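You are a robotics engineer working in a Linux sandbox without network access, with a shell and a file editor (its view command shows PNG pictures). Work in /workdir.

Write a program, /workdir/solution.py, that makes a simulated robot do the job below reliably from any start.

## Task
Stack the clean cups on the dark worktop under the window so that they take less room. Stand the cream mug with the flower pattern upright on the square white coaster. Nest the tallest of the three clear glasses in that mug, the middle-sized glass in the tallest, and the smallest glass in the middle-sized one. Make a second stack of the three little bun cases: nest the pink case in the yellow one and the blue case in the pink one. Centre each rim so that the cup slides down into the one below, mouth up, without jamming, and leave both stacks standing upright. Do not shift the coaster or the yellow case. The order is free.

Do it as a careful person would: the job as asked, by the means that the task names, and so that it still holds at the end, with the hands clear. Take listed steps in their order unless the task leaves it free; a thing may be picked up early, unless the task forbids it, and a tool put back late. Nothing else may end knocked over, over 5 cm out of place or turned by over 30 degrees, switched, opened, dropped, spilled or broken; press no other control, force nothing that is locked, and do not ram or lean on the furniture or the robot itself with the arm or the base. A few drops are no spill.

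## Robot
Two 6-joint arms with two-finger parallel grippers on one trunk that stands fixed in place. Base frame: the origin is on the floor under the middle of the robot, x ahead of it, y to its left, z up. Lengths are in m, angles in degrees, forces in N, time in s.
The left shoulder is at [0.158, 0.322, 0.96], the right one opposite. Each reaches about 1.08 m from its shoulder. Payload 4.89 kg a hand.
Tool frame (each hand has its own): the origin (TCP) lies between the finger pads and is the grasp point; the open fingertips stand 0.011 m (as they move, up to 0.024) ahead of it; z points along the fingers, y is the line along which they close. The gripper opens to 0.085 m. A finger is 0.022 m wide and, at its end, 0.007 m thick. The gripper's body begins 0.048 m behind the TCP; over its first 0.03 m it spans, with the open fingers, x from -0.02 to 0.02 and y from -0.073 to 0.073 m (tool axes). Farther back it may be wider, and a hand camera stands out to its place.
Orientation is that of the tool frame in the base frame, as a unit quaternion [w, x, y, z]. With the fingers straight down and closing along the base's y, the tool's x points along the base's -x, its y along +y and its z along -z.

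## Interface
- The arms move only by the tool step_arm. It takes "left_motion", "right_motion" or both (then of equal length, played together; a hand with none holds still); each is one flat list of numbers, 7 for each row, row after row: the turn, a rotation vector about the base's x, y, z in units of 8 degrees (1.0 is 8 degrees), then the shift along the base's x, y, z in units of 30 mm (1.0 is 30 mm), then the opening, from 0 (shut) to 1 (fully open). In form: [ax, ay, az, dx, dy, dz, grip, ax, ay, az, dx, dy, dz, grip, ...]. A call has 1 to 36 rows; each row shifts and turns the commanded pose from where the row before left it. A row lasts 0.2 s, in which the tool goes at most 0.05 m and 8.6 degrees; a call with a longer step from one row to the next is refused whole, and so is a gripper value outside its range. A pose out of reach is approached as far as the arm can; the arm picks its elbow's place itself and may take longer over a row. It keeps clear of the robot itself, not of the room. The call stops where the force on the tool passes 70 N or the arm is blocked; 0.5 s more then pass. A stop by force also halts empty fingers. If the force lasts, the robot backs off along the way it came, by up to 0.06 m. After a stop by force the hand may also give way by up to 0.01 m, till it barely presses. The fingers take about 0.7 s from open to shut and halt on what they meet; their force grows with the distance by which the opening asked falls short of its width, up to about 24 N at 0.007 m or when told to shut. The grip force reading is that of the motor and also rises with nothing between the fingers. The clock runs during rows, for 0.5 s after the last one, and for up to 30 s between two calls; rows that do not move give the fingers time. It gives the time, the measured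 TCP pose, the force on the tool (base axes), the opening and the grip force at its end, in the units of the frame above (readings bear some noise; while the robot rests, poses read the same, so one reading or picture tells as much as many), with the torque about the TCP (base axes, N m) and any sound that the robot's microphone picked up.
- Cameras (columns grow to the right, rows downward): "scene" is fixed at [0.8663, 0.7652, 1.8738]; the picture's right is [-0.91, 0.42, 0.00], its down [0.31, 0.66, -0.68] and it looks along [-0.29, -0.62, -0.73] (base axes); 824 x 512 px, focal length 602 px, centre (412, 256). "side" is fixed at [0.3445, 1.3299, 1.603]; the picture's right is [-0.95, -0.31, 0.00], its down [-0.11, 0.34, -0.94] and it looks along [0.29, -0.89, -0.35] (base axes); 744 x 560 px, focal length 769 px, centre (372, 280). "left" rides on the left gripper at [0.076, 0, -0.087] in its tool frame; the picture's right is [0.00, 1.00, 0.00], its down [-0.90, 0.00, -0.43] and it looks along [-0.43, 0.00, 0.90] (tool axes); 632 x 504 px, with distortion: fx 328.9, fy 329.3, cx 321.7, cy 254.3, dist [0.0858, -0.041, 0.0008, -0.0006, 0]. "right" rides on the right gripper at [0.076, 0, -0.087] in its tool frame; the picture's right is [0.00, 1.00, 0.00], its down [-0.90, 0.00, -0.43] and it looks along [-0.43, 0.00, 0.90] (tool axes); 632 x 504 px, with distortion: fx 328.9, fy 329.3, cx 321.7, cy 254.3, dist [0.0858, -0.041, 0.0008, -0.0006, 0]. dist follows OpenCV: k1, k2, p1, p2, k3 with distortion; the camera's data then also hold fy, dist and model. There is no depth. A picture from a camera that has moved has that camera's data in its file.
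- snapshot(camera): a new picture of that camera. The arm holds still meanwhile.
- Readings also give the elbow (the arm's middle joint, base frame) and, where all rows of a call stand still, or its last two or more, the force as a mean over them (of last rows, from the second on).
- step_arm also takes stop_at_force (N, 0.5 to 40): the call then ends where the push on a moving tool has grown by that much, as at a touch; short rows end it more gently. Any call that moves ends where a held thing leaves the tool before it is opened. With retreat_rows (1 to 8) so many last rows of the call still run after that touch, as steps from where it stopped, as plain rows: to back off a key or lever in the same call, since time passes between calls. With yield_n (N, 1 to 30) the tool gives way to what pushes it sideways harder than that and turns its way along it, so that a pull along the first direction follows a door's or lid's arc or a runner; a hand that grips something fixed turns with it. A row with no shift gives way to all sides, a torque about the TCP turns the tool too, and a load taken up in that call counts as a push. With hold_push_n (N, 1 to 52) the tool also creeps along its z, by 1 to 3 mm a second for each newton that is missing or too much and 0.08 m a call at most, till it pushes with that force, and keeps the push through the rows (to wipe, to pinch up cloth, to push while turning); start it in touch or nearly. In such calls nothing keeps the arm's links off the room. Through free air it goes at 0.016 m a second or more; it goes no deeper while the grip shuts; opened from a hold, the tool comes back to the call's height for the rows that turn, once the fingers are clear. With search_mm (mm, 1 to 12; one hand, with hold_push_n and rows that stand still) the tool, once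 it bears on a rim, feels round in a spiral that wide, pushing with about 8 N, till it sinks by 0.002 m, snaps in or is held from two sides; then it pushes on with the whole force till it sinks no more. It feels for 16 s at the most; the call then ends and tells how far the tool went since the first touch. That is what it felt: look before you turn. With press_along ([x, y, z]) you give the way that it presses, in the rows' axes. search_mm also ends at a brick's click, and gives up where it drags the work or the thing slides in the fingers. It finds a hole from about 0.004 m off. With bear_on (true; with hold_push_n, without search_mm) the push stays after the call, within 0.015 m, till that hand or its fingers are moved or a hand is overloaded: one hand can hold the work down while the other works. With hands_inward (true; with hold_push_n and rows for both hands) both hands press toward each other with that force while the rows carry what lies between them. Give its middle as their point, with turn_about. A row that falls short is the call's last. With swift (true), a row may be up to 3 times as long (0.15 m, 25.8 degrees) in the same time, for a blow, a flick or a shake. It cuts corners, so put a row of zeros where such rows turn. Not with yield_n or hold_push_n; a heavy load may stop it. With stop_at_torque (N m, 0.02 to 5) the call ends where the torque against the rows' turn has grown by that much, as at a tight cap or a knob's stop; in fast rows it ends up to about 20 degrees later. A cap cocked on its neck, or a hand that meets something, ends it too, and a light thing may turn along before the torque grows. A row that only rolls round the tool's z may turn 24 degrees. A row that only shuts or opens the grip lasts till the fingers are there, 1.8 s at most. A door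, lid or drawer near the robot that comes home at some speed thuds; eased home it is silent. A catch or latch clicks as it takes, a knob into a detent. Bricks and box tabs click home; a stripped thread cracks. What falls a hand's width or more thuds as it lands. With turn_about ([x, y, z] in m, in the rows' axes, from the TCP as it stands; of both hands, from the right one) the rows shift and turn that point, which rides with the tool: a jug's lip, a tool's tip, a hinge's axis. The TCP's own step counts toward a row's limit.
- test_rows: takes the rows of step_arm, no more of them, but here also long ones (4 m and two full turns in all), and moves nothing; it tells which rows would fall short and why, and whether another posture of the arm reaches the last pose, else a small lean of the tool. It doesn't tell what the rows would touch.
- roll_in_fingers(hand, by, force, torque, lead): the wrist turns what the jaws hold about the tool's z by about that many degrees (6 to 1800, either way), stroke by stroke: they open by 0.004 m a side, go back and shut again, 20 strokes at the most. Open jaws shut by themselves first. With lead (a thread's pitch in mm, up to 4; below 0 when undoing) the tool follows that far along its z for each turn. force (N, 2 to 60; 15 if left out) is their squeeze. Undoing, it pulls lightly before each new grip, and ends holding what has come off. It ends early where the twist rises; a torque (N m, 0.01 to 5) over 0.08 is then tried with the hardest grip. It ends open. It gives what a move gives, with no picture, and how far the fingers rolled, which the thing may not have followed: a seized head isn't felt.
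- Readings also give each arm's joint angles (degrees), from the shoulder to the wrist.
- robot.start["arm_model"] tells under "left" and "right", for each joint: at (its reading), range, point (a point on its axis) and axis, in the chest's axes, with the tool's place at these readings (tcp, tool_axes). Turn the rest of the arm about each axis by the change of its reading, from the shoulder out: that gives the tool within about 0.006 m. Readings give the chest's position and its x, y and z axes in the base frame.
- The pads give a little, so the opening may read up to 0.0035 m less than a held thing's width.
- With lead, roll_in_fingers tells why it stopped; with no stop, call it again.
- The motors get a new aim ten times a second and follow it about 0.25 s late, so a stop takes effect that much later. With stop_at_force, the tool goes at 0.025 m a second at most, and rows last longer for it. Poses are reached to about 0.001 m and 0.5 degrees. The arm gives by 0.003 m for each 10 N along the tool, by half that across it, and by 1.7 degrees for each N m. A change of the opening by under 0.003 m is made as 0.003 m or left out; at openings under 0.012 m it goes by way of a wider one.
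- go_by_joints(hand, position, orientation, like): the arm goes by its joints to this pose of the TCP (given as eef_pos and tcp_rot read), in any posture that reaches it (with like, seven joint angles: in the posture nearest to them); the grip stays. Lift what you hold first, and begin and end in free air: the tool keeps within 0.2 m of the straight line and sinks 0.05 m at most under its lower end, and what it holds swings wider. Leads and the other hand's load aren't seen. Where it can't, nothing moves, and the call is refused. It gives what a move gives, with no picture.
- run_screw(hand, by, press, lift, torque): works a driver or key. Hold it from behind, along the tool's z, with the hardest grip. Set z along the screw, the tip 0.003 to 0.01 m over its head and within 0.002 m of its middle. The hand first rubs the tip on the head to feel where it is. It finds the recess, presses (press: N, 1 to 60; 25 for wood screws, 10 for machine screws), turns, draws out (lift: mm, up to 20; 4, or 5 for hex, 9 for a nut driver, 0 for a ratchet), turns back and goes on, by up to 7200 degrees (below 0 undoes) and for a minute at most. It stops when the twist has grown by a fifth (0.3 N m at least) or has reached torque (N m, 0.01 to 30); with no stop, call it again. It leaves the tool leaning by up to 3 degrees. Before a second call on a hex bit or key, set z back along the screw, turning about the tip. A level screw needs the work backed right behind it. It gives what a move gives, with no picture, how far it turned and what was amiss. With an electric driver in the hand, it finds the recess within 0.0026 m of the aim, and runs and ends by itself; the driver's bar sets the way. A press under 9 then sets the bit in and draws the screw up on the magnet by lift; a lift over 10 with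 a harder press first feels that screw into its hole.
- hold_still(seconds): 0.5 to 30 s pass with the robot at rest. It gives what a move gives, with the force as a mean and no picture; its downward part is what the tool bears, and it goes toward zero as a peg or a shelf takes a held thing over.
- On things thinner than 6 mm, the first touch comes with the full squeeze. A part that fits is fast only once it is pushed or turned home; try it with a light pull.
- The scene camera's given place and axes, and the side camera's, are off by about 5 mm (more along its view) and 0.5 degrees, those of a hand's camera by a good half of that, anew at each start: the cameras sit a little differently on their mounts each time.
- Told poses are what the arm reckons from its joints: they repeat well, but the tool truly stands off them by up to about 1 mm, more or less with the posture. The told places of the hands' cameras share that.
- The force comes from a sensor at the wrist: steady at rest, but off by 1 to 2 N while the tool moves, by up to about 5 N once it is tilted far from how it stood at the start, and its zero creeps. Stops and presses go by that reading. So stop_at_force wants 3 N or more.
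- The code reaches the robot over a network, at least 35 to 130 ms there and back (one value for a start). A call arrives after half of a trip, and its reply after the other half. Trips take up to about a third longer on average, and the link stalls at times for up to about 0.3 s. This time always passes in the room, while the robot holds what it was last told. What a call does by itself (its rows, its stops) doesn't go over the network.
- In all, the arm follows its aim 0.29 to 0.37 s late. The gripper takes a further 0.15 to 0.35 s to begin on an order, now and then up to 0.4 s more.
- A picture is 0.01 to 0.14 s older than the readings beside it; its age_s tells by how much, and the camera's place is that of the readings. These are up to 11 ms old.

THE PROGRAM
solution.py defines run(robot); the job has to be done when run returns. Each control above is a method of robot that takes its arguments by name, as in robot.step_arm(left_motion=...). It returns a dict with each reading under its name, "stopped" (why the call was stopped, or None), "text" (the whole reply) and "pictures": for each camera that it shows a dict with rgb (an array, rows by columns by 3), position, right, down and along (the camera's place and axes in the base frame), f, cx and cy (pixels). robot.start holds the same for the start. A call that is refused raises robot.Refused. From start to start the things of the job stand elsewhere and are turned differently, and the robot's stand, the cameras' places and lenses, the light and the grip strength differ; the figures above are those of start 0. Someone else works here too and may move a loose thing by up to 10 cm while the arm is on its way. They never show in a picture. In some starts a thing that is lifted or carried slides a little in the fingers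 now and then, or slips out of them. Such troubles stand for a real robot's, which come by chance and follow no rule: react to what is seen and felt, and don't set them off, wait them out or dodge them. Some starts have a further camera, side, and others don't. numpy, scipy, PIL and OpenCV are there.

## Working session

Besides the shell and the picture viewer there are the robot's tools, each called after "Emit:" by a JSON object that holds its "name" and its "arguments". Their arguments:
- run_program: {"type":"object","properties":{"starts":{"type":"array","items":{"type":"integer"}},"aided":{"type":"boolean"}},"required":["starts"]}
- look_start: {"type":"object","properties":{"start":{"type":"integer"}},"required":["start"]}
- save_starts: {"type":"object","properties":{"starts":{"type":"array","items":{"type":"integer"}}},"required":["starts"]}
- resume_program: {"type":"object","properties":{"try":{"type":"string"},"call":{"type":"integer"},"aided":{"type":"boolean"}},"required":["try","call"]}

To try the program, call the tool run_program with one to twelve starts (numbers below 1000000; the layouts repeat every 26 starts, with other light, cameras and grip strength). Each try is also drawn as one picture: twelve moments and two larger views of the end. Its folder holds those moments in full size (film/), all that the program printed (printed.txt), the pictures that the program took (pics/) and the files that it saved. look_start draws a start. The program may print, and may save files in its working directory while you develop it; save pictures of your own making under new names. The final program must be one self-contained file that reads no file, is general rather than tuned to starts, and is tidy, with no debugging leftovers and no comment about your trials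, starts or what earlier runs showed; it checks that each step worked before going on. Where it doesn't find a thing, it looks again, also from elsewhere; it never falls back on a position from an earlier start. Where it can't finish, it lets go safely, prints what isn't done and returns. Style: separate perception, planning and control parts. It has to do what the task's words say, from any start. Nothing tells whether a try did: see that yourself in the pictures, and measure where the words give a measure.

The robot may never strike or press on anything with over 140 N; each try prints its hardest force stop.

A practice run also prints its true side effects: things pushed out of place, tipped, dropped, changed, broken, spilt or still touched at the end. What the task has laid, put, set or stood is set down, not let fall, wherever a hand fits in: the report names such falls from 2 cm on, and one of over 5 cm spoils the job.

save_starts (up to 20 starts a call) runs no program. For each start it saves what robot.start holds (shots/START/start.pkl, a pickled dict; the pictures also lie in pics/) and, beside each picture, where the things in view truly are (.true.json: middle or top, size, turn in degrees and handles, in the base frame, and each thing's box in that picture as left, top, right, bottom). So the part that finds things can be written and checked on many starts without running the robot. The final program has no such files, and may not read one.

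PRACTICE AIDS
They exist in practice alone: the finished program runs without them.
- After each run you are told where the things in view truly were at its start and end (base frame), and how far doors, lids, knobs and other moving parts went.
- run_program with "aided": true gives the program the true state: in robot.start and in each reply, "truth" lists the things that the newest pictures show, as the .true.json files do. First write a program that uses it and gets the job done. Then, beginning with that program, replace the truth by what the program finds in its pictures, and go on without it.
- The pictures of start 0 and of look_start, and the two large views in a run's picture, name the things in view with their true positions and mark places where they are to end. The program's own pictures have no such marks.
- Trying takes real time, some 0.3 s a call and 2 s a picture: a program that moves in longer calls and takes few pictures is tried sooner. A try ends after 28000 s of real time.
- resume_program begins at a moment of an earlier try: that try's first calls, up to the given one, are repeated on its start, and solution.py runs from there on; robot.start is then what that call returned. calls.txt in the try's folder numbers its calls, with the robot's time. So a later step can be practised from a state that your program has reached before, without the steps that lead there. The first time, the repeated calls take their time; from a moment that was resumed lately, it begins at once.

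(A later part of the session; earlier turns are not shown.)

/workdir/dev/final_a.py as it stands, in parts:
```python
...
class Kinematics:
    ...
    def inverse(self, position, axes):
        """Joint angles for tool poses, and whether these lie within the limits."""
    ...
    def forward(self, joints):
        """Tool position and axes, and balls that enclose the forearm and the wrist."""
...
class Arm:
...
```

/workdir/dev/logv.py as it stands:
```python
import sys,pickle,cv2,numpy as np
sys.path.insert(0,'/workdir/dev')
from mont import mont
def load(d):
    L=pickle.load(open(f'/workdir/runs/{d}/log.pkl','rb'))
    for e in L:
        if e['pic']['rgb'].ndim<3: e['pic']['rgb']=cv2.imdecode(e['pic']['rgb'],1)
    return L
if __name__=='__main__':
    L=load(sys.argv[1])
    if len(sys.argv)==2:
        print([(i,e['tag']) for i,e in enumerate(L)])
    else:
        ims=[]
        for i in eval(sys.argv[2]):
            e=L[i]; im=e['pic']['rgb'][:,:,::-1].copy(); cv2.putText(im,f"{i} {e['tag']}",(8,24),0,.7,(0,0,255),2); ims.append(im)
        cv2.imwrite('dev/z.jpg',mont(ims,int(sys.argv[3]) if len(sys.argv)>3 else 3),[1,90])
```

```bash
cd /workdir; sed -n 1020,1477p solution.py
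```

```text
        return np.degrees(np.arctan2(self.axes[0, 1], -self.axes[1, 1]))

    def play(self, positions, axes, rest=1, touch=None):
        """Go through poses, a row each; with touch, tell whether that force ended it."""
        positions = np.concatenate([[self.position], positions])
        axes = np.concatenate([[self.axes], axes])
        turns = Rotation.from_matrix(axes[1:] @ np.swapaxes(axes[:-1], 1, 2)).as_rotvec(degrees=True)
        steps = np.hstack([turns / self.ROW_TURN, np.diff(positions, axis=0) / self.ROW_SHIFT])
        steps = np.vstack([steps, np.zeros((rest, 6))])
        rows = np.hstack([steps, np.full((len(steps), 1), min(self.opening / FULL_OPENING, 1.0))])
        options = {} if touch is None else {"stop_at_force": touch}
        for first in range(0, len(rows), self.MOST_ROWS):
            motion = {f"{self.hand}_motion": rows[first:first + self.MOST_ROWS].ravel().tolist()}
            try:
                reply = self.robot.step_arm(**motion, **options)
            except self.robot.Refused as refusal:
                raise Setback(f"a move of the {self.hand} arm was refused ({refusal})") from refusal
            self.read(reply)
            if reply["stopped"]:
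                if touch is not None and "force" in reply["stopped"]:
                    return True
                raise Setback(reply["stopped"].split(";")[0])
        return False

    def follow(self, joints):
        positions, axes, _ = self.kinematics.forward(joints[1:])
        self.play(positions, axes)

    def glide(self, poses, pace=0.020, **options):
        """Go straight from pose to pose at so many metres a row, easing in and out."""
        positions = np.array([self.position] + [pose[0] for pose in poses])
        turns = Rotation.from_matrix([self.axes] + [pose[1] for pose in poses])
        lengths = np.maximum(np.linalg.norm(np.diff(positions, axis=0), axis=1) / pace,
                             np.degrees((turns[1:] * turns[:-1].inv()).magnitude()) / 4.0)
        times = np.concatenate([[0.0], np.cumsum(lengths + 1e-6)])
        speeds = np.ones(int(times[-1]) + 2)
        speeds[[0, -1]] = 0.5
        ticks = np.minimum(np.cumsum(speeds) / speeds.sum() * times[-1], times[-1])
        points = np.stack([np.interp(ticks, times, column) for column in positions.T], -1)
        return self.play(points, Slerp(times, turns)(ticks).as_matrix(), **options)

    def shift(self, step, **options):
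        return self.glide([(self.position + step, self.axes)], **options)

    def rise(self):
        self.shift(HOVER * UP)

    def set_opening(self, opening):
        self.opening = opening
        self.play([self.position], [self.axes], rest=3)

    def look(self):
        picture = self.robot.snapshot(camera=self.hand)["pictures"][self.hand]
        error = np.zeros(3) if self.mount_error is None else self.mount_error
        return View(self.hand, picture, self.position, self.axes, self.width, error)

    def calibrate(self, views):
        """Learn from the first pictures where the camera sits, and correct them."""
        if self.mount_error is None:
            self.mount_error = find_mount_error(views)
            for view in views:
                view.correct(self.mount_error)


# ======================================================================
# The job
# ======================================================================

STEPS = (  # cup, what it goes in or on, and the cup that has to go into it first
    ("small glass", "middle glass", None),
    ("middle glass", "tall glass", "small glass"),
    ("tall glass", "mug", "middle glass"),
    ("pink case", "yellow case", None),
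    ("blue case", "pink case", "pink case"),
    ("mug", "coaster", "tall glass"),
)
LOOKOUTS = (  # two sets of x, distance to the hand's own side, z, tilt, inward heading
    ((0.65, 0.28, 1.19, 26, 10), (0.83, 0.20, 1.16, 44, 15), (0.75, 0.03, 1.19, 30, 29)),
    ((0.73, 0.29, 1.16, 34, -10), (0.86, 0.13, 1.15, 42, 1), (0.68, 0.06, 1.20, 24, 8)),
)
PARKED = (0.52, 0.34, 1.20, 30, 12)
MOST_SETBACKS = 24
FIRST_LIFT = 0.012
STEP_BACK = 0.120                  # from there the coaster shows under the mug
SLIGHT_SLIDE, LARGE_SLIDE = 0.003, 0.008
JAM_HEIGHT = 0.009                 # the small glass can catch so high in the middle one
JAM_TWISTS = (13, 9, 13, 9, 13)    # turns that let it slide on


class Hold:
    """A cup in the fingers: where it sits in them, and where it could be set down."""

    def __init__(self, plan, arm):
        self.plan, self.arm = plan, arm
        self.cup, self.grip = plan.cup, plan.grip
        self.imprint = None
        self.first_mouth = None
        self.trail = [(plan.cup.mouth + FIRST_LIFT * UP, plan.pick_heading)]
        self.stops = [0]  # the waypoints of the trail that lie over a free spot

    @property
    def mouth(self):
        return self.arm.position + self.arm.axes @ self.grip.mouth

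    @property
    def closed(self):
        """Whether the fingers stand as far apart as the cup would keep them."""
        return self.arm.width > self.grip.closed - 0.004

    @property
    def slide(self):
        return float(np.linalg.norm(self.grip.mouth - self.first_mouth))

    def register(self, view):
        """Note how the cup looks and sits, while it still stands on the worktop."""
        self.imprint = imprint(view, self.cup)
        self.first_mouth = self.grip.mouth = (self.cup.mouth - self.arm.position) @ self.arm.axes

    def find(self, view):
        """Tell whether the cup is still in the fingers, and note just where."""
        seen = None
        if self.closed and self.imprint is not None:
            mouth = self.arm.position + self.arm.axes @ self.first_mouth
            seen = track(view, self.cup, mouth, self.imprint, self.arm.heading - self.plan.pick_heading)
        if seen is not None:
            self.grip.mouth = (seen.mouth - self.arm.position) @ self.arm.axes
        return seen is not None and (self.grip.mouth - self.first_mouth) @ self.arm.axes[2] > -self.grip.depth

    def follow(self, path):
        self.trail += path
        self.arm.glide([self.grip.pose(*waypoint) for waypoint in path])

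    def lower(self, mouth, heading):
        """Sink until a touch; tell how far above the expected height that came."""
        near = at_height(mouth, min(mouth[2] + 0.006, self.mouth[2]))
        beyond = mouth - (0.004 if self.cup.shape.kind == "case" else 0.009) * UP
        if not self.arm.glide([self.grip.pose(near, heading)], touch=4.5, rest=0):
            self.arm.glide([self.grip.pose(beyond, heading)], touch=3.0, pace=0.002)
        return self.mouth[2] - mouth[2]

    def put_down(self):
        """Go back to the last spot that is still free, and stand the cup on it."""
        for stop in self.stops[::-1]:
            spot, heading = self.trail[stop]
            if gap(self.mouth, spot) > 0.015:
                here = np.argmin([gap(self.mouth, mouth) + 0.01 * abs(self.mouth[2] - mouth[2])
                                  for mouth, _ in self.trail])
                way_back = self.trail[stop:max(here, stop) + 1][::-1]
                self.arm.glide([self.grip.pose(*waypoint) for waypoint in way_back])
            if self.lower(at_height(self.mouth, WORKTOP + self.cup.shape.height), heading) < 0.012:
                break
        self.cup.put(self.mouth)

    def release(self):
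        self.arm.set_opening(self.grip.wide)
        if self.cup.shape.kind == "mug":
            self.cup.yaw += self.arm.heading - self.plan.pick_heading
        self.arm.rise()


class Job:
    def __init__(self, robot):
        self.arms = {hand: Arm(robot, hand) for hand in ("left", "right")}
        self.world = World()
        self.planner = Planner(self.world, [arm.kinematics for arm in self.arms.values()])
        self.arm = None       # the one that is out over the worktop
        self.doubted = set()  # things that have been taken for moved once
        self.bound = {}       # for the cups that have been lifted, what they were to go into
        self.setbacks = 0     # since the last step that worked

    @property
    def open_steps(self):
        return [step for step in STEPS if self.world[step[0]].support is not self.world[step[1]]]

    def work(self):
        unsure = True
        for _ in range(len(STEPS) + MOST_SETBACKS):
            try:
                if unsure:
                    self.take_stock()
                unsure = False
                plan = self.next_transfer()
                if plan is None:
                    if not self.open_steps or self.setbacks > 2:
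                        return
                    raise Setback("no step can be done as things seem to stand")
                self.transfer(plan)
                self.setbacks = 0
            except Setback as setback:
                print(f"Trying again: {setback}.")
                self.setbacks += 1
                unsure = not isinstance(setback, Slide)

    def take_stock(self):
        """Find all things anew, and go close to those in doubt."""
        for cup in self.bound:
            if cup.xy is None:
                self.has_dropped_in(cup)
        for thing in self.survey(thorough=self.setbacks > 1):
            if thing.name != "coaster" and not (self.has_dropped_in(thing) or self.is_there(thing)):
                thing.put(None)

    def next_transfer(self):
        """The first step that can be done as things stand, else a move that prepares one."""
        waiting = {step[0] for step in self.open_steps}
        ready = [(self.world[cup], self.world[support]) for cup, support, before in self.open_steps
                 if before not in waiting or self.world[before].xy is None]
        ready = [(cup, support) for cup, support in ready if cup.xy is not None and support.xy is not None]
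        perched = [(cup, support) for cup, support in ready if self.world.is_perched(cup)]
        for way, steps in ((self.planner.detour, perched), (self.planner.transfer, ready),
                           (self.planner.detour, ready)):
            for cup, support in steps:
                plan = way(cup, support)
                if plan:
                    return plan
        return None

    def finish(self):
        try:
            self.use(None)
        except Setback as setback:
            print(f"The hand is not back at its resting place: {setback}.")
        for cup, support, _ in self.open_steps:
            print(f"Not done: the {cup} is not {'on' if support == 'coaster' else 'in'} the {support}.")

    # -- getting about and looking

    def use(self, hand):
        """Work with this hand from now on, and send the other one home."""
        if self.arm is not None and self.arm.hand != hand:
            self.go(*self.arm.kinematics.lookout(*PARKED))
        self.arm = self.arms.get(hand)

    def go(self, position, axes):
        arm = self.arm
        path = self.planner.travel(arm.kinematics, arm.joints, arm.opening, position, axes)
        if path is None:
            raise Setback(f"there is no free way for the {arm.hand} arm")
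        arm.opening = FULL_OPENING
        arm.follow(path)

    def survey(self, thorough):
        """Search the worktop, in doubt once more from elsewhere; gives the things still in doubt."""
        world, views, sightings = self.world, [], {}
        for lookouts in LOOKOUTS:
            views += self.look_around(lookouts)
            if world.bowl is None:
                world.bowl = find_bowl(views)
            if world.bowl is not None:
                sightings = search(views, world)
            unsure = [thing for thing in world.standing
                      if thing not in sightings or sightings[thing].score < SURE_MATCH]
            if not unsure and not thorough:
                break
        coaster, mug = world["coaster"], sightings.get(world["mug"])
        hidden = mug and coaster.xy is not None and gap(mug.xy, coaster.xy) < 0.075
        for thing in world.standing:
            seen = sightings.get(thing)
            if not (thing is coaster and hidden):
                thing.put(seen and seen.xy)
                thing.face.yaw = seen.yaw if seen else 0.0
        return unsure

    def look_around(self, lookouts):
        views = []
        for hand in sorted(self.arms, key=lambda hand: self.arms[hand] is not self.arm):
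            self.use(hand)
            own = []
            for lookout in lookouts:
                self.go(*self.arm.kinematics.lookout(*lookout))
                own.append(self.arm.look())
            self.arm.calibrate(own)
            views += own
        return views

    def is_there(self, thing):
        """Check from straight above the place that a survey hinted at."""
        plan = thing.xy is not None and self.planner.viewpoint(thing.face, thing.face.support, thing.xy)
        if not plan:
            return False
        self.look_down_on(plan)
        seen = locate(self.arm.look(), thing.face, thing.face.mouth, 0.025)
        if seen is not None:
            thing.put(seen.xy)
        return seen is not None

    def has_dropped_in(self, cup):
        """Look for a lost cup in what it was carried to."""
        support = self.bound.get(cup)
        plan = support is not None and support.xy is not None and self.planner.viewpoint(cup, support)
        if not plan:
            return False
        self.look_down_on(plan)
        return self.confirm(plan)

    def measure(self, thing, tolerance):
        """Take a thing's place from a close look, and see that the others are in theirs."""
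        view = self.arm.look()
        seen = locate(view, thing.face, thing.face.mouth)
        if seen is None or gap(seen.xy, thing.xy) > tolerance:
            raise Setback(f"the {thing.name} is not where it was")
        thing.root.put(seen.xy)
        for other in self.world.standing:
            if other is not thing.root:
                self.watch(view, other, is_missing)

    def watch(self, view, thing, moved, held=()):
        """Raise a setback, the first time that the given test finds a thing moved."""
        if thing.xy is None or thing in self.doubted:
            return
        if moved(view, thing.face, self.world.obstacles(without=[*thing.stack, *held]).posts):
            self.doubted.add(thing)
            raise Setback(f"the {thing.name} is not where it was")

    def look_down_on(self, plan):
        """Bring the empty hand over the place where the cup is to go."""
        mouth = at_height(plan.goal, plan.grip.lowest(plan.support) + HOVER)
        self.use(plan.arm.hand)
        self.go(*plan.grip.pose(mouth, plan.place_heading))

    # -- moving one cup

    def transfer(self, plan):
        self.use(plan.arm.hand)
        if plan.support is not None:
            self.look_down_on(plan)
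            self.measure(plan.support, 0.012)
        self.reach_for(plan)
        hold = Hold(plan, self.arm)
        self.bound[plan.cup] = plan.support
        try:
            self.lift(hold)
            self.carry(hold)
            self.deliver(hold)
        except Setback:
            if hold.find(self.arm.look()) or hold.closed and plan.cup.shape.kind != "case":
                hold.put_down()
            else:
                plan.cup.put(None)
            raise
        finally:
            hold.release()
        plan.cup.put(None)
        if not self.confirm(plan):
            raise Setback(f"the {plan.cup.name} is not to be seen where it was put")

    def reach_for(self, plan):
        """Bring the open fingers down on both sides of the cup's rim."""
        arm, cup, grip = self.arm, plan.cup, plan.grip
        self.go(*grip.pose(cup.mouth + HOVER * UP, plan.pick_heading))
        self.measure(cup, 0.012)
        arm.opening = grip.wide
        try:
            for height in (0.020, 0.0):
                if arm.glide([grip.pose(cup.mouth + height * UP, plan.pick_heading)], touch=5.0):
                    raise Setback(f"the fingers met something beside the {cup.name}")
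                self.measure(cup, 0.004)
        except Setback:
            arm.rise()
            raise

    def lift(self, hold):
        arm, cup = self.arm, hold.cup
        arm.set_opening(hold.grip.squeeze)
        if not hold.closed or arm.width > cup.shape.width + 0.004:
            raise Setback(f"the fingers did not close on the {cup.name}")
        view = arm.look()
        centred = locate(view, cup, cup.mouth, 0.004) if cup.shape.kind != "case" else None
        if centred is not None:
            cup.put(centred.xy)
        hold.register(view)
        arm.shift(FIRST_LIFT * UP, pace=0.008)
        self.check(hold, SLIGHT_SLIDE)

    def check(self, hold, tolerance):
        """See that the cup sits well in the fingers, and that nothing else has moved."""
        cup, view = hold.cup, self.arm.look()
        if not hold.find(view):
            raise Setback(f"the {cup.name} is not in the fingers")
        view.cover(hold.mouth + 0.58 * cup.shape.width * bearing(np.arange(0.0, 360.0, 15.0)))
        for other in self.world.standing:
            if other is not cup:
                self.watch(view, other, is_missing, cup.stack)
        if hold.plan.support is not None:
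            self.watch(view, hold.plan.support.root, is_astray, cup.stack)
        if hold.slide > (tolerance if self.setbacks < 4 else LARGE_SLIDE):
            raise Slide(f"the {cup.name} has slid in the fingers")

    def carry(self, hold):
        """Carry the cup low to the last free spot, look again, then lift it over the goal."""
        plan = hold.plan
        path = self.planner.carry(plan, hold.mouth, plan.pick_heading)
        if path is None:
            raise Setback(f"there is no free way for the {hold.cup.name}")
        stop = self.planner.last_stop(plan, path) if plan.support is not None else 0
        if stop:
            hold.follow(path[:stop])
            hold.stops.append(stop)
            self.check(hold, SLIGHT_SLIDE)
        hold.follow(path[stop:])
        self.check(hold, LARGE_SLIDE)

    def deliver(self, hold):
        """Lower the cup until it is seated or the fingers meet the rim below."""
        plan, grip = hold.plan, hold.grip
        if gap(hold.mouth, plan.goal) > 0.002:
            hold.follow([(at_height(plan.goal, hold.mouth[2]), plan.place_heading)])
        above = hold.lower(at_height(plan.goal, grip.lowest(plan.support)), plan.place_heading)
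        least = -0.003 if plan.support is self.world["coaster"] else -0.0075
        if not least < above < grip.depth:
            raise Setback(f"the {hold.cup.name} did not come to rest where it should")

    def confirm(self, plan):
        """Tell whether the cup is where it was to go; if so, see that it is seated and note it."""
        cup, support, view = plan.cup, plan.support, self.arm.look()
        if cup.name == "small glass" and support is not None:
            seen = locate(view, support, support.mouth, 0.010)
            if seen is None:
                return False
            support.root.put(seen.xy)
            if not is_lined(view, support):
                return False
            self.free_jam(plan)
        elif not is_seated(view, cup, support, plan.goal):
            return False
        if support is self.world["coaster"]:
            cup.put(plan.goal)
            self.go(self.arm.position - STEP_BACK * bearing(self.arm.heading), self.arm.axes)
            self.watch(self.arm.look(), support, is_missing)
        cup.put(plan.goal, support)
        return True

    def free_jam(self, plan):
        """Feel for a rim that stands proud; ease that glass up, turn it and let it slide again."""
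        arm, cup, heading = self.arm, plan.cup, plan.place_heading
        grip = Grip(cup.shape, plan.grip.tilt, JAM_HEIGHT - 0.0025)
        caught = at_height(plan.goal, cup.shape.seated_level(plan.support) + JAM_HEIGHT)
        eased = caught + 0.006 * UP
        arm.opening = grip.wide
        try:
            for angle in JAM_TWISTS:
                arm.glide([grip.pose(caught, heading)])
                arm.set_opening(grip.squeeze)
                if arm.width < grip.closed - 0.004:
                    return
                arm.glide([grip.pose(eased, heading)], pace=0.004)
                arm.glide([grip.pose(eased, heading + self.planner.twist(plan, grip, eased, angle))])
                arm.set_opening(grip.wide)
            print(f"The {cup.name} may not have slid all the way down.")
        finally:
            arm.set_opening(grip.wide)
            arm.rise()


def run(robot):
    job = Job(robot)
    job.work()
    job.finish()
```

```bash
cd /workdir; cat dev/hooks.py; cat dev/tr.py; cat dev/build.sh; cat dev/lib.py | head -80; cat runs/020_start64/printed.txt | cut -c1-220 | head -80
```

```text
# ---- development only
import pickle,time
LOG=[]; TAG=['']; SEEN={}
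class Tap:
    def __init__(s,r): s.r=r; s.start=r.start; s.Refused=r.Refused; s.t=0; s.n=0
    def __getattr__(s,k):
        def f(**a):
            rep=getattr(s.r,k)(**a); s.n+=1; s.t=rep.get('time',s.t); s.last=rep
            for l in rep['text'].split('\n'):
                if any(w in l for w in('sound','heard','thud','click')): print(f'  [{s.n}] {TAG[0]}',l[:80])
            for o in rep.get('truth',[]):
                if o['name'] in ('flowered mug','tumbler','juice glass','sherry glass','bun case') and o.get('tilt',0)>8 and o['tilt']//15 not in SEEN.setdefault(o['name'],set()):
                    SEEN[o['name']].add(o['tilt']//15); print(f'  [{s.n}] TILT',TAG[0],o['name'],o['centre'],o['tilt'])
            return rep
        return f
def wrap(cls,name):
    f=getattr(cls,name)
    def g(self,*a,**k):
        old=TAG[0]; TAG[0]=name+':'+(a[0].cup.name if a and a[0] is not None and hasattr(a[0],'cup') else '')
        try: return f(self,*a,**k)
        except Setback as e:
            if not hasattr(e,'told'): e.told=1; print(f'  [{JOB.arm.robot.n}/{len(LOG)-1}] {TAG[0]}',end=' ')
            raise
        finally: TAG[0]=old
    setattr(cls,name,g)
for n in('survey','transfer','reach_for','lift','carry','deliver','free_jam','confirm','is_there','has_dropped_in'): wrap(Job,n)
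_look=Arm.look
def look(s):
    v=_look(s); r=s.robot.last; p=dict(r['pictures'][s.hand]); p['rgb']=cv2.imencode('.jpg',p['rgb'],[1,97])[1]
    LOG.append(dict(tag=TAG[0],call=s.robot.n,t=s.robot.t,hand=s.hand,pic=p,pos=s.position,axes=s.axes,width=s.width,joints=s.joints,force=s.force,err=s.mount_error,truth=r.get('truth',[]),found=[],
        belief={n:(None if t.xy is None else t.xy.copy(),t.level,t.yaw) for n,t in JOB.world.things.items()},bowl=JOB.world.bowl))
    return v
Arm.look=look
_fit=fit
def fit(view,thing,mouth,*a):
    s=_fit(view,thing,mouth,*a); LOG[-1]['found'].append((thing.name,mouth,(),dict(vars(s),rise=s.mouth[2]-mouth[2]))); return s
_search=search
def search(v,w):
    r=_search(v,w); LOG[-1]['survey']={t.name:(s.xy,s.score,s.yaw) for t,s in r.items()}
    weak=[f'{t.name} {r[t].score:.2f}' if t in r else t.name+' none' for t in w.standing if t not in r or r[t].score<.3]
    if weak: print('  weak',len(v),weak)
    return r
_lower=Hold.lower
def lower(s,mouth,h):
    a=_lower(s,mouth,h); LOG[-1].setdefault('above',[]).append(a)
    if abs(a)>.0045: print(f'  [{s.arm.robot.n}] above',TAG[0],round(a*1000,1))
    return a
Hold.lower=lower
_find=Hold.find
def find(s,v):
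    r=_find(s,v)
    if r and s.slide>.003 and not TAG[0].startswith('transfer'): print(f'  slide {TAG[0]}',np.round(1e3*s.arm.axes@(s.grip.mouth-s.first_mouth)))
    return r
Hold.find=find
_so=Arm.set_opening
def so(s,o):
    _so(s,o)
    if TAG[0].startswith('free_jam') and o<.045 and s.width>.0457: print('  jam',s.width)
Arm.set_opening=so
def run(robot):
    global JOB
    JOB=Job(Tap(robot))
    try: JOB.work(); JOB.finish()
    finally: pickle.dump(LOG,open('log.pkl','wb'))
# trace of a run: each look, what was found, against the truth
exec(open('dev/lib.py').read())
L=pickle.load(open(f'/workdir/runs/{sys.argv[1]}/log.pkl','rb'))
ids=eval(sys.argv[2]) if len(sys.argv)>2 else range(len(L))
def tcase(e,xy,z):
    c=[o for o in e['truth'] if o['name']=='bun case' and 'centre' in o]
    if not c: return None
    o=min(c,key=lambda o:gap(o['centre'],xy)+abs(o['centre'][2]+.0155-z)); return np.array(o['centre'])+.0155*UP
for i in ids:
    e=L[i]; out=f"{i:3d} c{e['call']:3d} t{e['t']:4.0f} {e['hand'][0]} {e['tag']:24s} w{e['width']:.4f}"
    for n,m,a,s in e['found']:
        t=tcase(e,m,m[2]) if 'case' in n else true(e,n)[0]
        out+=f" | {n[:6]} @{m[0]:.3f},{m[1]:.3f},{m[2]:.3f} "
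        out+=(f"d({1e3*(s['xy'][0]-m[0]):+.1f},{1e3*(s['xy'][1]-m[1]):+.1f}) s{s['score']:.2f} r{1e3*s['rise']:+.0f}" if s else 'NONE')
        if t is not None: out+=f" T({1e3*(t[0]-m[0]):+.1f},{1e3*(t[1]-m[1]):+.1f},{1e3*(t[2]-m[2]):+.0f})"
    if 'above' in e: out+=f" above {np.round(1e3*np.array(e['above']),1)}"
    print(out)
cd /workdir; cat src/*.py > solution.py; [ "$1" = dev ] && cat dev/hooks.py >> solution.py; python -c "import ast;ast.parse(open('solution.py').read())"; wc -l solution.py
import sys,pickle,time; sys.path.insert(0,'/workdir/dev')
from logv import load,mont
for f in ['10_head','20_model','30_see','40_plan','50_control']:
    exec(compile(open(f'/workdir/src/{f}.py').read(),f'/workdir/src/{f}.py','exec'))
np.set_printoptions(precision=4,suppress=True,linewidth=200)
def view(e,err=np.zeros(3)): return View(e['hand'],e['pic'],e['pos'],e['axes'],e['width'],err)
TN={'mug':'flowered mug','coaster':'coaster','tall glass':'tumbler','middle glass':'juice glass','small glass':'sherry glass'}
def true(e,name):
    for o in e['truth']:
        if o['name']==TN.get(name) and 'centre' in o:
            xy=np.array(o['centre'][:2])
            if name=='mug': xy=xy-.0192*bearing(o['yaw'])[:2]
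            return at_height(xy,o['centre'][2]+SHAPES[name].height/2),o['yaw']
    return None,None
def plot(xs,curves,lo,hi,title='',w=800,h=220):
    im=np.full((h,w,3),255,np.uint8); X=lambda x:((x-xs[0])/(xs[-1]-xs[0])*(w-1)).astype(int)
    for x in np.arange(np.ceil(xs[0]),xs[-1]):
        u=int(X(np.array(x))); cv2.line(im,(u,0),(u,h),(225,)*3)
        if x%2==0: cv2.putText(im,str(int(x)),(u-8,h-4),0,.4,(0,0,0))
    rs=np.random.RandomState(1)
    for c in curves: cv2.polylines(im,[np.stack([X(xs),((hi-c)/(hi-lo)*h).astype(int)],-1).astype(np.int32)],False,tuple(int(v) for v in rs.randint(0,200,3)),1,cv2.LINE_AA)
    cv2.putText(im,title,(5,15),0,.5,(0,0,255)); return im
  [1] TILT  juice glass [0.829, -0.089, 0.935] 87
  [1] TILT  sherry glass [0.827, -0.093, 0.935] 87
  weak 6 ['middle glass 0.20']
  weak 12 ['middle glass 0.19']
  [/13] fallen? [ 8.28e-01 -8.80e-02  2.49e+02] 0.22/0.18 c0.30 f0.18 [[0.829, -0.089, 0.935]]
  righting ('right', True, [0.82, -0.23], 2.2)
  [51] TILT is_there: juice glass [0.851, -0.211, 0.953] 45
  [51] TILT is_there: sherry glass [0.854, -0.209, 0.956] 45
  [51/13] is_there: Trying again: stopped in row 2 (right hand): the force on the tool passed its limit at 255 N (the readings are from after the stop).
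  [52/13] survey: Trying again: stopped in row 1 (right hand): the force on the tool passed its limit at 468 N (the readings are from after the stop).
  weak 6 ['yellow case 0.18', 'pink case 0.18', 'middle glass 0.18']
  weak 12 ['middle glass 0.21']
  [/27] fallen? [  1.057  -0.556 129.   ] 0.15/0.11 c0.17 f0.23 [[0.916, -0.384, 0.935]]
  righting ('right', False, [0.98, -0.47], 11.5)
  [92/27] stand_up: Trying again: the fingers did not close on the fallen middle glass.
  weak 6 ['middle glass 0.19']
  weak 12 ['middle glass 0.17']
  [/41] fallen? [  0.919  -0.382 339.   ] 0.25/0.15 c0.30 f0.23 [[0.916, -0.384, 0.935]]
  righting ('right', False, [0.94, -0.55], 18.7)
  [135/41] stand_up: Trying again: the middle glass does not stand upright yet.
  weak 6 ['middle glass 0.20']
  weak 12 ['middle glass 0.21']
  [/55] fallen? [  0.937  -0.545 282.   ] 0.29/0.17 c0.35 f0.25 [[0.937, -0.545, 0.935]]
  righting ('right', False, [0.78, -0.55], 11.5)
  [176/55] stand_up: Trying again: the middle glass does not stand upright yet.
  weak 6 ['middle glass 0.20']
  weak 12 ['middle glass 0.19']
  [/69] fallen? [  0.781  -0.545 252.   ] 0.27/0.17 c0.30 f0.26 [[0.781, -0.546, 0.935]]
  righting ('right', False, [0.78, -0.55], 10.0)
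  [219/69] stand_up: Trying again: the middle glass does not stand upright yet.
  weak 6 ['middle glass 0.19']
  weak 12 ['middle glass 0.18']
  [/83] fallen? [  0.781  -0.547 249.   ] 0.27/0.19 c0.31 f0.26 [[0.781, -0.548, 0.935]]
  righting ('right', False, [0.78, -0.55], 9.6)
  [261/83] stand_up: Trying again: the middle glass does not stand upright yet.
  weak 6 ['middle glass 0.20']
  weak 12 ['middle glass 0.18']
  [/97] fallen? [  0.784  -0.55  249.   ] 0.28/0.19 c0.34 f0.26 [[0.783, -0.548, 0.935]]
  righting ('right', False, [0.78, -0.55], 9.6)
  [295/97] stand_up: Trying again: there is no free way for the right arm.
  weak 6 ['middle glass 0.20']
  weak 12 ['middle glass 0.20']
  [/111] fallen? [  0.784  -0.55  249.   ] 0.26/0.19 c0.31 f0.26 [[0.783, -0.548, 0.935]]
  righting ('right', False, [0.78, -0.55], 9.6)
  [329/111] stand_up: Trying again: there is no free way for the right arm.
  weak 6 ['middle glass 0.19']
  weak 12 ['middle glass 0.20']
  [/125] fallen? [  0.786  -0.551 252.   ] 0.26/0.18 c0.32 f0.25 [[0.783, -0.548, 0.935]]
  righting ('right', False, [0.78, -0.55], 10.0)
  [371/125] stand_up: Trying again: the middle glass does not stand upright yet.
  weak 6 ['middle glass 0.20']
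  weak 12 ['middle glass 0.17']
  [/139] fallen? [  0.783  -0.544 252.   ] 0.26/0.17 c0.31 f0.27 [[0.782, -0.544, 0.935]]
  righting ('right', False, [0.78, -0.55], 10.0)
  [413/139] stand_up: Trying again: the middle glass does not stand upright yet.
  weak 6 ['middle glass 0.20']
  weak 12 ['middle glass 0.19']
  [/153] fallen? [  0.781  -0.545 255.   ] 0.27/0.19 c0.30 f0.26 [[0.781, -0.546, 0.935]]
  righting ('right', False, [0.78, -0.55], 10.4)
  [455/153] stand_up: Trying again: the middle glass does not stand upright yet.
  weak 6 ['middle glass 0.19']
  weak 12 ['middle glass none']
  [/166] fallen? [  0.783  -0.547 255.   ] 0.27/0.20 c0.33 f0.26 [[0.782, -0.546, 0.935]]
  righting ('right', False, [0.78, -0.55], 10.4)
  [495/166] stand_up: Trying again: the middle glass does not stand upright yet.
  weak 6 ['middle glass 0.19']
  weak 12 ['middle glass 0.18']
  [/180] fallen? [  0.78   -0.545 252.   ] 0.25/0.21 c0.28 f0.26 [[0.781, -0.547, 0.935]]
  righting ('right', False, [0.78, -0.55], 10.0)
  [538/180] stand_up: Trying again: the middle glass does not stand upright yet.
  weak 6 ['middle glass 0.21']
  weak 12 ['middle glass 0.19']
  [/194] fallen? [  0.781  -0.547 252.   ] 0.28/0.17 c0.33 f0.28 [[0.781, -0.547, 0.935]]
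  righting ('right', False, [0.78, -0.55], 10.0)
  [580/194] stand_up: Trying again: the middle glass does not stand upright yet.
  weak 6 ['middle glass 0.20']
  weak 12 ['middle glass 0.20']
  [/207] fallen? [  0.781  -0.545 252.   ] 0.27/0.18 c0.29 f0.27 [[0.782, -0.546, 0.935]]
  righting ('right', False, [0.78, -0.55], 10.0)
  [620/207] stand_up: Trying again: the middle glass does not stand upright yet.
```

```bash
cd /workdir; sed -n '1,3p;62,68p;100,122p' runs/020_start64/calls.txt | cut -c1-300; grep -n "def stand_up" -A62 dev/sol_020.py; grep -n "def righting" -A120 dev/sol_020.py | head -150
```

```text
1 5.7 s step_arm
2 5.8 s snapshot
3 8.4 s step_arm
62 104.9 s step_arm
63 105.0 s snapshot
64 109.1 s step_arm
65 111.2 s step_arm
66 112.8 s step_arm
67 114.3 s step_arm
68 116.0 s step_arm
100 208.0 s step_arm
101 210.1 s step_arm
102 210.2 s snapshot
103 227.8 s step_arm
104 229.7 s step_arm
105 235.4 s step_arm
106 235.5 s snapshot
107 245.4 s step_arm
108 252.8 s step_arm
109 256.7 s step_arm
110 258.6 s step_arm
111 265.5 s step_arm
112 267.9 s step_arm
113 269.8 s step_arm
114 270.9 s step_arm
115 272.5 s step_arm
116 273.4 s step_arm
117 275.4 s step_arm
118 280.1 s step_arm
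119 281.0 s step_arm
120 281.1 s snapshot
121 282.2 s step_arm
122 282.3 s snapshot
1639:    def stand_up(self, glass):
1640-        """Stand a fallen glass up if a hand can get at it, and see that its load is still in it."""
1641-        plan = self.planner.righting(glass)
1642-        if plan is None:
1643-            return
1644-        self.use(plan.arm.hand)
1645-        arm, inner, width = self.arm, glass.load, glass.shape.width - 2 * TAPER * SIDE_GRIP
1646-        self.go(*plan.poses[0])
1647-        arm.opening = wide = glass.shape.width + SIDE_PLAY
1648-        try:
1649-            if arm.glide(plan.poses[1:2], touch=5.0):
1650-                raise Setback(f"the fingers met something beside the fallen {glass.name}")
1651-            arm.set_opening(width - 0.010)
1652-            if abs(arm.width - width) > 0.007:
1653-                raise Setback(f"the fingers did not close on the fallen {glass.name}")
1654-            arm.glide(plan.poses[2:])
1655-            arm.shift(-(SIDE_LIFT + 0.012) * UP, touch=3.0, pace=0.003)
1656-        finally:
1657-            arm.set_opening(wide)
1658-            arm.shift(-SIDE_APPROACH * arm.axes[:, 2])
1659-        glass.put(plan.spot if plan.upright else None)
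1660-        if not self.is_there(glass):
1661-            raise Setback(f"the {glass.name} does not stand upright yet")
1662-        if inner is not None:
1663-            inner.put(None)
1664-            if not self.has_dropped_in(inner):
1665-                raise Setback(f"the {inner.name} has fallen out of the {glass.name}")
1666-
1667-
1668-def run(robot):
1669-    job = Job(robot)
1670-    job.work()
1671-    job.finish()
1672-
1673-
1674-# ---- development only
1675-import pickle,time
1676-LOG=[]; TAG=['']; SEEN={}
1677-class Tap:
1678-    def __init__(s,r): s.r=r; s.start=r.start; s.Refused=r.Refused; s.t=0; s.n=0
1679-    def __getattr__(s,k):
1680-        def f(**a):
1681-            rep=getattr(s.r,k)(**a); s.n+=1; s.t=rep.get('time',s.t); s.last=rep
1682-            for l in rep['text'].split('\n'):
1683-                if any(w in l for w in('sound','heard','thud','click')): print(f'  [{s.n}] {TAG[0]}',l[:80])
1684-            for o in rep.get('truth',[]):
1685-                if o['name'] in ('flowered mug','tumbler','juice glass','sherry glass','bun case') and o.get('tilt',0)>8 and o['tilt']//15 not in SEEN.setdefault(o['name'],set()):
1686-                    SEEN[o['name']].add(o['tilt']//15); print(f'  [{s.n}] TILT',TAG[0],o['name'],o['centre'],o['tilt'])
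1687-            return rep
1688-        return f
1689-def wrap(cls,name):
1690-    f=getattr(cls,name)
1691-    def g(self,*a,**k):
1692-        old=TAG[0]; TAG[0]=name+':'+(a[0].cup.name if a and a[0] is not None and hasattr(a[0],'cup') else '')
1693-        try: return f(self,*a,**k)
1694-        except Setback as e:
1695-            if not hasattr(e,'told'): e.told=1; print(f'  [{JOB.arm.robot.n}/{len(LOG)-1}] {TAG[0]}',end=' ')
1696-            raise
1697-        finally: TAG[0]=old
1698-    setattr(cls,name,g)
1699-for n in('survey','transfer','reach_for','lift','carry','deliver','free_jam','confirm','is_there','has_dropped_in'): wrap(Job,n)
1700-_look=Arm.look
1701-def look(s):
971:    def righting(self, glass):
972-        """The best way to stand a fallen glass up or, failing that, to lay it handier; or None."""
973-        spots = self.world.spots(0.04, 0.05, glass.fallen[:2], 0.20)
974-        for upright, least_room in ((True, 0.025), (False, 0.050)):
975-            free = spots[self.world.room_for(glass, spots) > least_room]
976-            options = [option for swing in range(-120, 121, 30) if len(free)
977-                       for option in self.side_moves(glass, free, swing, upright)]
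978-            if options:
979-                return min(options, key=lambda option: option.cost)
980-        return None
981-
982-    def side_moves(self, glass, spots, swing, upright):
983-        """For each arm and grip on a fallen glass's sides, the move to the best of the spots."""
984-        shape, yaw = glass.shape, glass.fallen[2]
985-        obstacles = self.world.obstacles(without=glass.stack)
986-        track, turns = side_track(glass, spots, swing, upright)
987-        to_mouth = (turns @ shape.lying(glass.fallen)[1])[3:-2, None, None]
988-        along = np.linspace(SIDE_GRIP - shape.height + shape.width / 2, SIDE_GRIP / 2, 3)[:, None]
989-        balls = np.insert(track[3:-2, :, None] + along * to_mouth, 3, shape.width / 2, -1)
990-        for_glass = obstacles.clearance(balls).min(0)
991-        effort = (swing / 90) ** 2 + 8 * np.linalg.norm(spots - glass.fallen[:2], axis=1)
992-        if not upright:  # it is easiest to stand up from near by, with its mouth to the robot
993-            effort += 8 * bearing(yaw + swing)[0] + 20 * spots[:, 0] - 30 * self.world.room_for(glass, spots)
994-        back = np.full((len(track), 1, 1), fingertip(shape.width) - PAD_HALF_WIDTH)
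995-        back[[0, -1]] += SIDE_APPROACH
996-        for arm, tilt, flip in itertools.product(self.arms, range(20 if upright else -36, 61, 8), (0, 1)):
997-            axes = (turns @ tool_axes(yaw + 180 * flip, tilt if flip else -tilt))[:, None]
998-            positions = track - back * axes[..., 2]
999-            joints, clearance = arm.assess(positions, axes, shape.width + SIDE_PLAY, obstacles)
1000-            cost = effort + crowding(np.minimum(clearance.min(0), for_glass)) + stretching(joints)
1001-            cost[np.abs(np.diff(joints, axis=0)).max((0, 2)) > 35] = np.inf
1002-            best = np.argmin(cost)
1003-            if np.isfinite(cost[best]):
1004-                poses = list(zip(positions[:-2, best], axes[:-2, 0]))
1005-                yield Righting(arm, spots[best], upright, poses, cost[best])
1006-
1007-    @staticmethod
1008-    def handle_cost(cup, mouth, yaws, obstacles):
1009-        if cup.shape.kind != "mug":
1010-            return 0.0
1011-        balls = cup_balls(cup, np.broadcast_to(mouth, yaws.shape + (3,)), yaws)
1012-        return crowding(obstacles.clearance(balls[..., -6:, :]) + 0.004)
1013-
1014-    def carry(self, plan, start, heading):
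1015-        """Waypoints (rim's middle, heading) to just over the goal, or None."""
1016-        paths = [self.skim(plan, start, heading, bow) for bow in BOWS]
1017-        return min(filter(None, paths), key=lambda path: self.exposure(plan.cup, path), default=None)
1018-
1019-    def exposure(self, cup, path):
1020-        """How long the cup travels high up, over other things or near the worktop's edge."""
1021-        mouths = np.array([mouth for mouth, _ in path])
1022-        drop = mouths[:, 2] - cup.shape.height - WORKTOP
1023-        drop += 0.06 * (self.world.room_for(cup, mouths[:, :2]) < 0)
1024-        drop += 0.12 * ~self.world.on_worktop(mouths[:, :2], 0.04)
1025-        return drop[1:] @ np.linalg.norm(np.diff(mouths[:, :2], axis=0), axis=1)
1026-
1027-    def skim(self, plan, start, heading, bow):
1028-        """Waypoints along a track that bends aside so far, no higher than need be; or None."""
1029-        cup, grip, way = plan.cup, plan.grip, plan.goal - start[:2]
1030-        obstacles = self.world.obstacles(without=cup.stack)
1031-        shares = np.linspace(0, 1, int(np.hypot(gap(start, plan.goal), 3 * bow) / 0.015) + 2)
1032-        aside = bearing(np.degrees(np.arctan2(way[0], -way[1])))[:2]
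1033-        track = start[:2] + np.outer(shares, way) + np.outer(bow * np.sin(np.pi * shares), aside)
1034-        headings = heading + shares * (plan.place_heading - heading)
1035-        heights = grip.entry(plan.support) + 0.012 * np.arange(-9, 11)
1036-        heights = heights[heights >= WORKTOP + cup.shape.height + 0.012]
1037-        mouths = np.zeros((len(heights), len(track), 3))
1038-        mouths[..., :2], mouths[..., 2] = track, heights[:, None]
1039-        _, for_arm = plan.arm.assess(*grip.pose(mouths, headings), grip.closed, obstacles)
1040-        yaws = np.broadcast_to(cup.yaw + headings - plan.pick_heading, mouths.shape[:-1])
1041-        obstacles.posts[:, 3] += grip.sag
1042-        for_cup = obstacles.clearance(cup_balls(cup, mouths, yaws))
1043-        for margin in (0.012, LEAST_CLEARANCE):
1044-            free = (np.minimum(for_arm, for_cup) >= margin) & (heights[:, None] >= start[2] - 0.006)
1045-            level, path = 0, []
1046-            for step in range(len(track) - 1):
1047-                levels = level + np.flatnonzero(free[level:, step] & free[level:, step + 1])
1048-                if not levels.size:
1049-                    break
1050-                level = levels[0]
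1051-                path += [(mouths[level, k], headings[k]) for k in (step, step + 1)]
1052-            else:
1053-                return path
1054-        return None
1055-
1056-    def last_stop(self, plan, path):
1057-        """How many waypoints lead to the last low one where the cup could well be set down."""
1058-        cup, grip = plan.cup, plan.grip
1059-        mouths, headings = (np.array(column) for column in zip(*path))
1060-        standing = mouths * [1, 1, 0] + (WORKTOP + cup.shape.height) * UP
1061-        obstacles = self.world.obstacles(without=cup.stack)
1062-        _, clearance = plan.arm.assess(*grip.pose(standing, headings), grip.wide, obstacles)
1063-        easy = ((mouths[:, 2] <= mouths[0, 2]) & (clearance > 0.008)
1064-                & (self.world.room_for(cup, mouths[:, :2]) > 0.025)
1065-                & self.world.on_worktop(mouths[:, :2], 0.035)
1066-                & (np.linalg.norm(mouths[:, :2] - cup.xy, axis=1) > 0.03))
1067-        return int(np.flatnonzero(easy)[-1]) + 1 if easy.any() else 0
1068-
1069-    def twist(self, plan, grip, mouth, angle):
1070-        """The turn by this angle, either way, for which the hand has more room."""
1071-        angles = np.array([0.0, angle, -angle])
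1072-        obstacles = self.world.obstacles(without=[plan.cup, plan.support])
1073-        poses = grip.pose(mouth, plan.place_heading + angles)
1074-        joints, clearance = plan.arm.assess(*poses, grip.wide, obstacles)
1075-        rolled = np.sign(joints[:, 6]) != np.sign(joints[0, 6])
1076-        merit = np.minimum(clearance, GOOD_CLEARANCE) + 1e-5 * joints[:, 3] - rolled
1077-        return angles[1 + np.argmax(merit[1:])]
1078-
1079-    def travel(self, arm, joints, opening, position, axes):
1080-        """Joint angles, closely spaced, that take the empty hand to a pose, or None."""
1081-        obstacles = self.world.obstacles()
1082-        goal, reached = arm.inverse(position, axes)
1083-        if not reached:
1084-            return None
1085-        routes = [[joints, goal]]
1086-        for height, back in ((1.09, 0.0), (1.13, 0.08), (1.16, 0.2)):
1087-            leave, arrive = (self.raised(arm, q, height, back) for q in (joints, goal))
1088-            routes.append([joints, leave, arrive, goal])
1089-        best, most = None, LEAST_CLEARANCE
1090-        for route in routes:
1091-            path = joint_path(arm, route)
```

```bash
cd /workdir; cp dev/final_a.py solution.py; cat >> solution.py <<'EOF'


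def run(robot):
    import pickle
    np.set_printoptions(precision=3, suppress=True, linewidth=200)
    a = Arm(robot, "right") if "arm_model" in robot.start else None
    s = robot.start
    print(s["right_eef_pos"], s["right_tcp_rot"], s["right_joint angles"], s["right_contact_force"], s["right_gripper_width"], s["right_elbow"])
    if a:
        p, ax, _ = a.kinematics.forward(a.joints)
        print("fk", p, "err mm", 1e3 * (p - a.position), "rot", np.degrees(Rotation.from_matrix(ax @ a.axes.T).magnitude()))
        print("ik", a.kinematics.inverse(a.position, a.axes))
        print(a.axes)
    for o in s.get("truth", []):
        if "centre" in o and o["name"] in ("juice glass", "sherry glass", "tumbler", "bun case"):
            print(o["name"], o["centre"], o.get("tilt"))
    for c in ("scene", "right"):
        robot.snapshot(camera=c)
EOF
```

```text
(no output)
```

Emit:
{"name": "resume_program", "arguments": {"try": "020_start64", "call": 115, "aided": true}}

```text
start 64: the program ran to its end; ended at 273 s after 2 calls; force stops 0; side effects: tumbler tipped; juice glass tipped; sherry glass tipped; pressed on worktop left with the arm or base; picture: runs/021_start64/film.png
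truly, at the start (base frame, m): flowered mug middle [0.874, 0.322, 0.959], turned 14.0 degrees; coaster middle [0.97, 0.01, 0.912], turned -180.0 degrees; tumbler middle [0.776, -0.007, 0.96], turned -74.0 degrees; sill mug top [0.856, 0.317, 0.916], turned 14.0 degrees; juice glass middle [0.865, -0.038, 0.95], turned 101.0 degrees; tumbler top [0.776, -0.007, 0.919], turned -74.0 degrees; sherry glass middle [0.79, -0.184, 0.945], turned -149.0 degrees; juice glass top [0.865, -0.038, 0.919], turned 101.0 degrees; bun case middle [0.973, -0.24, 0.926], turned -154.0 degrees; bun case top [0.858, -0.34, 0.914], turned 89.0 degrees; bun case middle [0.97, -0.14, 0.926], turned -180.0 degrees; bun case top [0.973, -0.24, 0.914], turned -154.0 degrees
truly, at the end (base frame, m): flowered mug middle [0.874, 0.322, 0.959], turned 14.0 degrees; coaster middle [0.97, 0.01, 0.912], turned -180.0 degrees; tumbler middle [0.776, -0.007, 0.96], turned -74.0 degrees; sill mug top [0.856, 0.317, 0.916], turned 14.0 degrees; juice glass middle [0.821, -0.229, 0.95], turned 165.0 degrees; tumbler top [0.776, -0.007, 0.919], turned -74.0 degrees; sherry glass middle [0.821, -0.229, 0.955], turned -66.0 degrees; bun case middle [0.973, -0.24, 0.926], turned -154.0 degrees; bun case top [0.858, -0.34, 0.914], turned 89.0 degrees; bun case middle [0.97, -0.14, 0.926], turned -180.0 degrees; bun case top [0.973, -0.24, 0.914], turned -154.0 degrees; bun case middle [0.858, -0.34, 0.926], turned 89.0 degrees; washing machine program dial middle [0.701, -0.058, 0.778], turned to -0.0 degrees (shut 0.0, open 315.0); apple middle [1.102, -0.141, 0.952], turned -141.0 degrees; avocado middle [1.128, -0.084, 0.936], turned -151.0 degrees; avocado middle [1.156, -0.188, 0.94], turned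 165.0 degrees
truly, parts that move: washing machine soap drawer slides from 0 (shut) to 200 (open) mm: 0 at the start, 0 to 0 on the way, 0 at the end; washing machine program dial turns from 0 (shut) to 315 (open) degrees: -0 at the start, -0 to -0 on the way, -0 at the end; microwave start button slides from 0 (shut) to 2 (open) mm: -0 at the start, -0 to -0 on the way, -0 at the end; microwave stop button slides from 0 (shut) to 2 (open) mm: -0 at the start, -0 to -0 on the way, -0 at the end; microwave time dial turns from 0 (shut) to 330 (open) degrees: 0 at the start, 0 to 0 on the way, 0 at the end; washing machine power button slides from 0 (shut) to 2 (open) mm: -0 at the start, -0 to -0 on the way, -0 at the end; washing machine start button slides from 0 (shut) to 2 (open) mm: -0 at the start, -0 to -0 on the way, -0 at the end
[0.8145, -0.2167, 0.9656] [0.243, 0.757, -0.366, 0.483] [20.7, 47.7, 0.0, 78.9, 158.9, 150.6, -126.9] [40.3, -4.1, 6.4] 0.0828 [0.3508, -0.3019, 1.2461]
fk [ 0.814 -0.217  0.965] err mm [-0.35  -0.305 -0.171] rot 0.03434459533914182
ik (array([  20.71 ,   47.731,    0.   ,   78.816,  158.882,  150.588, -126.909]), np.True_)
[[ 0.265 -0.789  0.554]
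 [-0.32  -0.614 -0.722]
 [ 0.91   0.014 -0.415]]
tumbler [0.776, -0.007, 0.96] 0
juice glass [0.821, -0.229, 0.95] 0
sherry glass [0.821, -0.229, 0.955] 0
bun case [0.973, -0.24, 0.926] 0
bun case [0.97, -0.14, 0.926] 0
bun case [0.858, -0.34, 0.926] 0
```

```bash
cd /workdir; cp dev/final_a.py solution.py; ls runs | tail -2; ls runs/$(ls runs | tail -1)/pics | tail -5
```

```text
020_start64
021_start64
146_scene.json
146_scene.png
147_right.json
147_right.png
```

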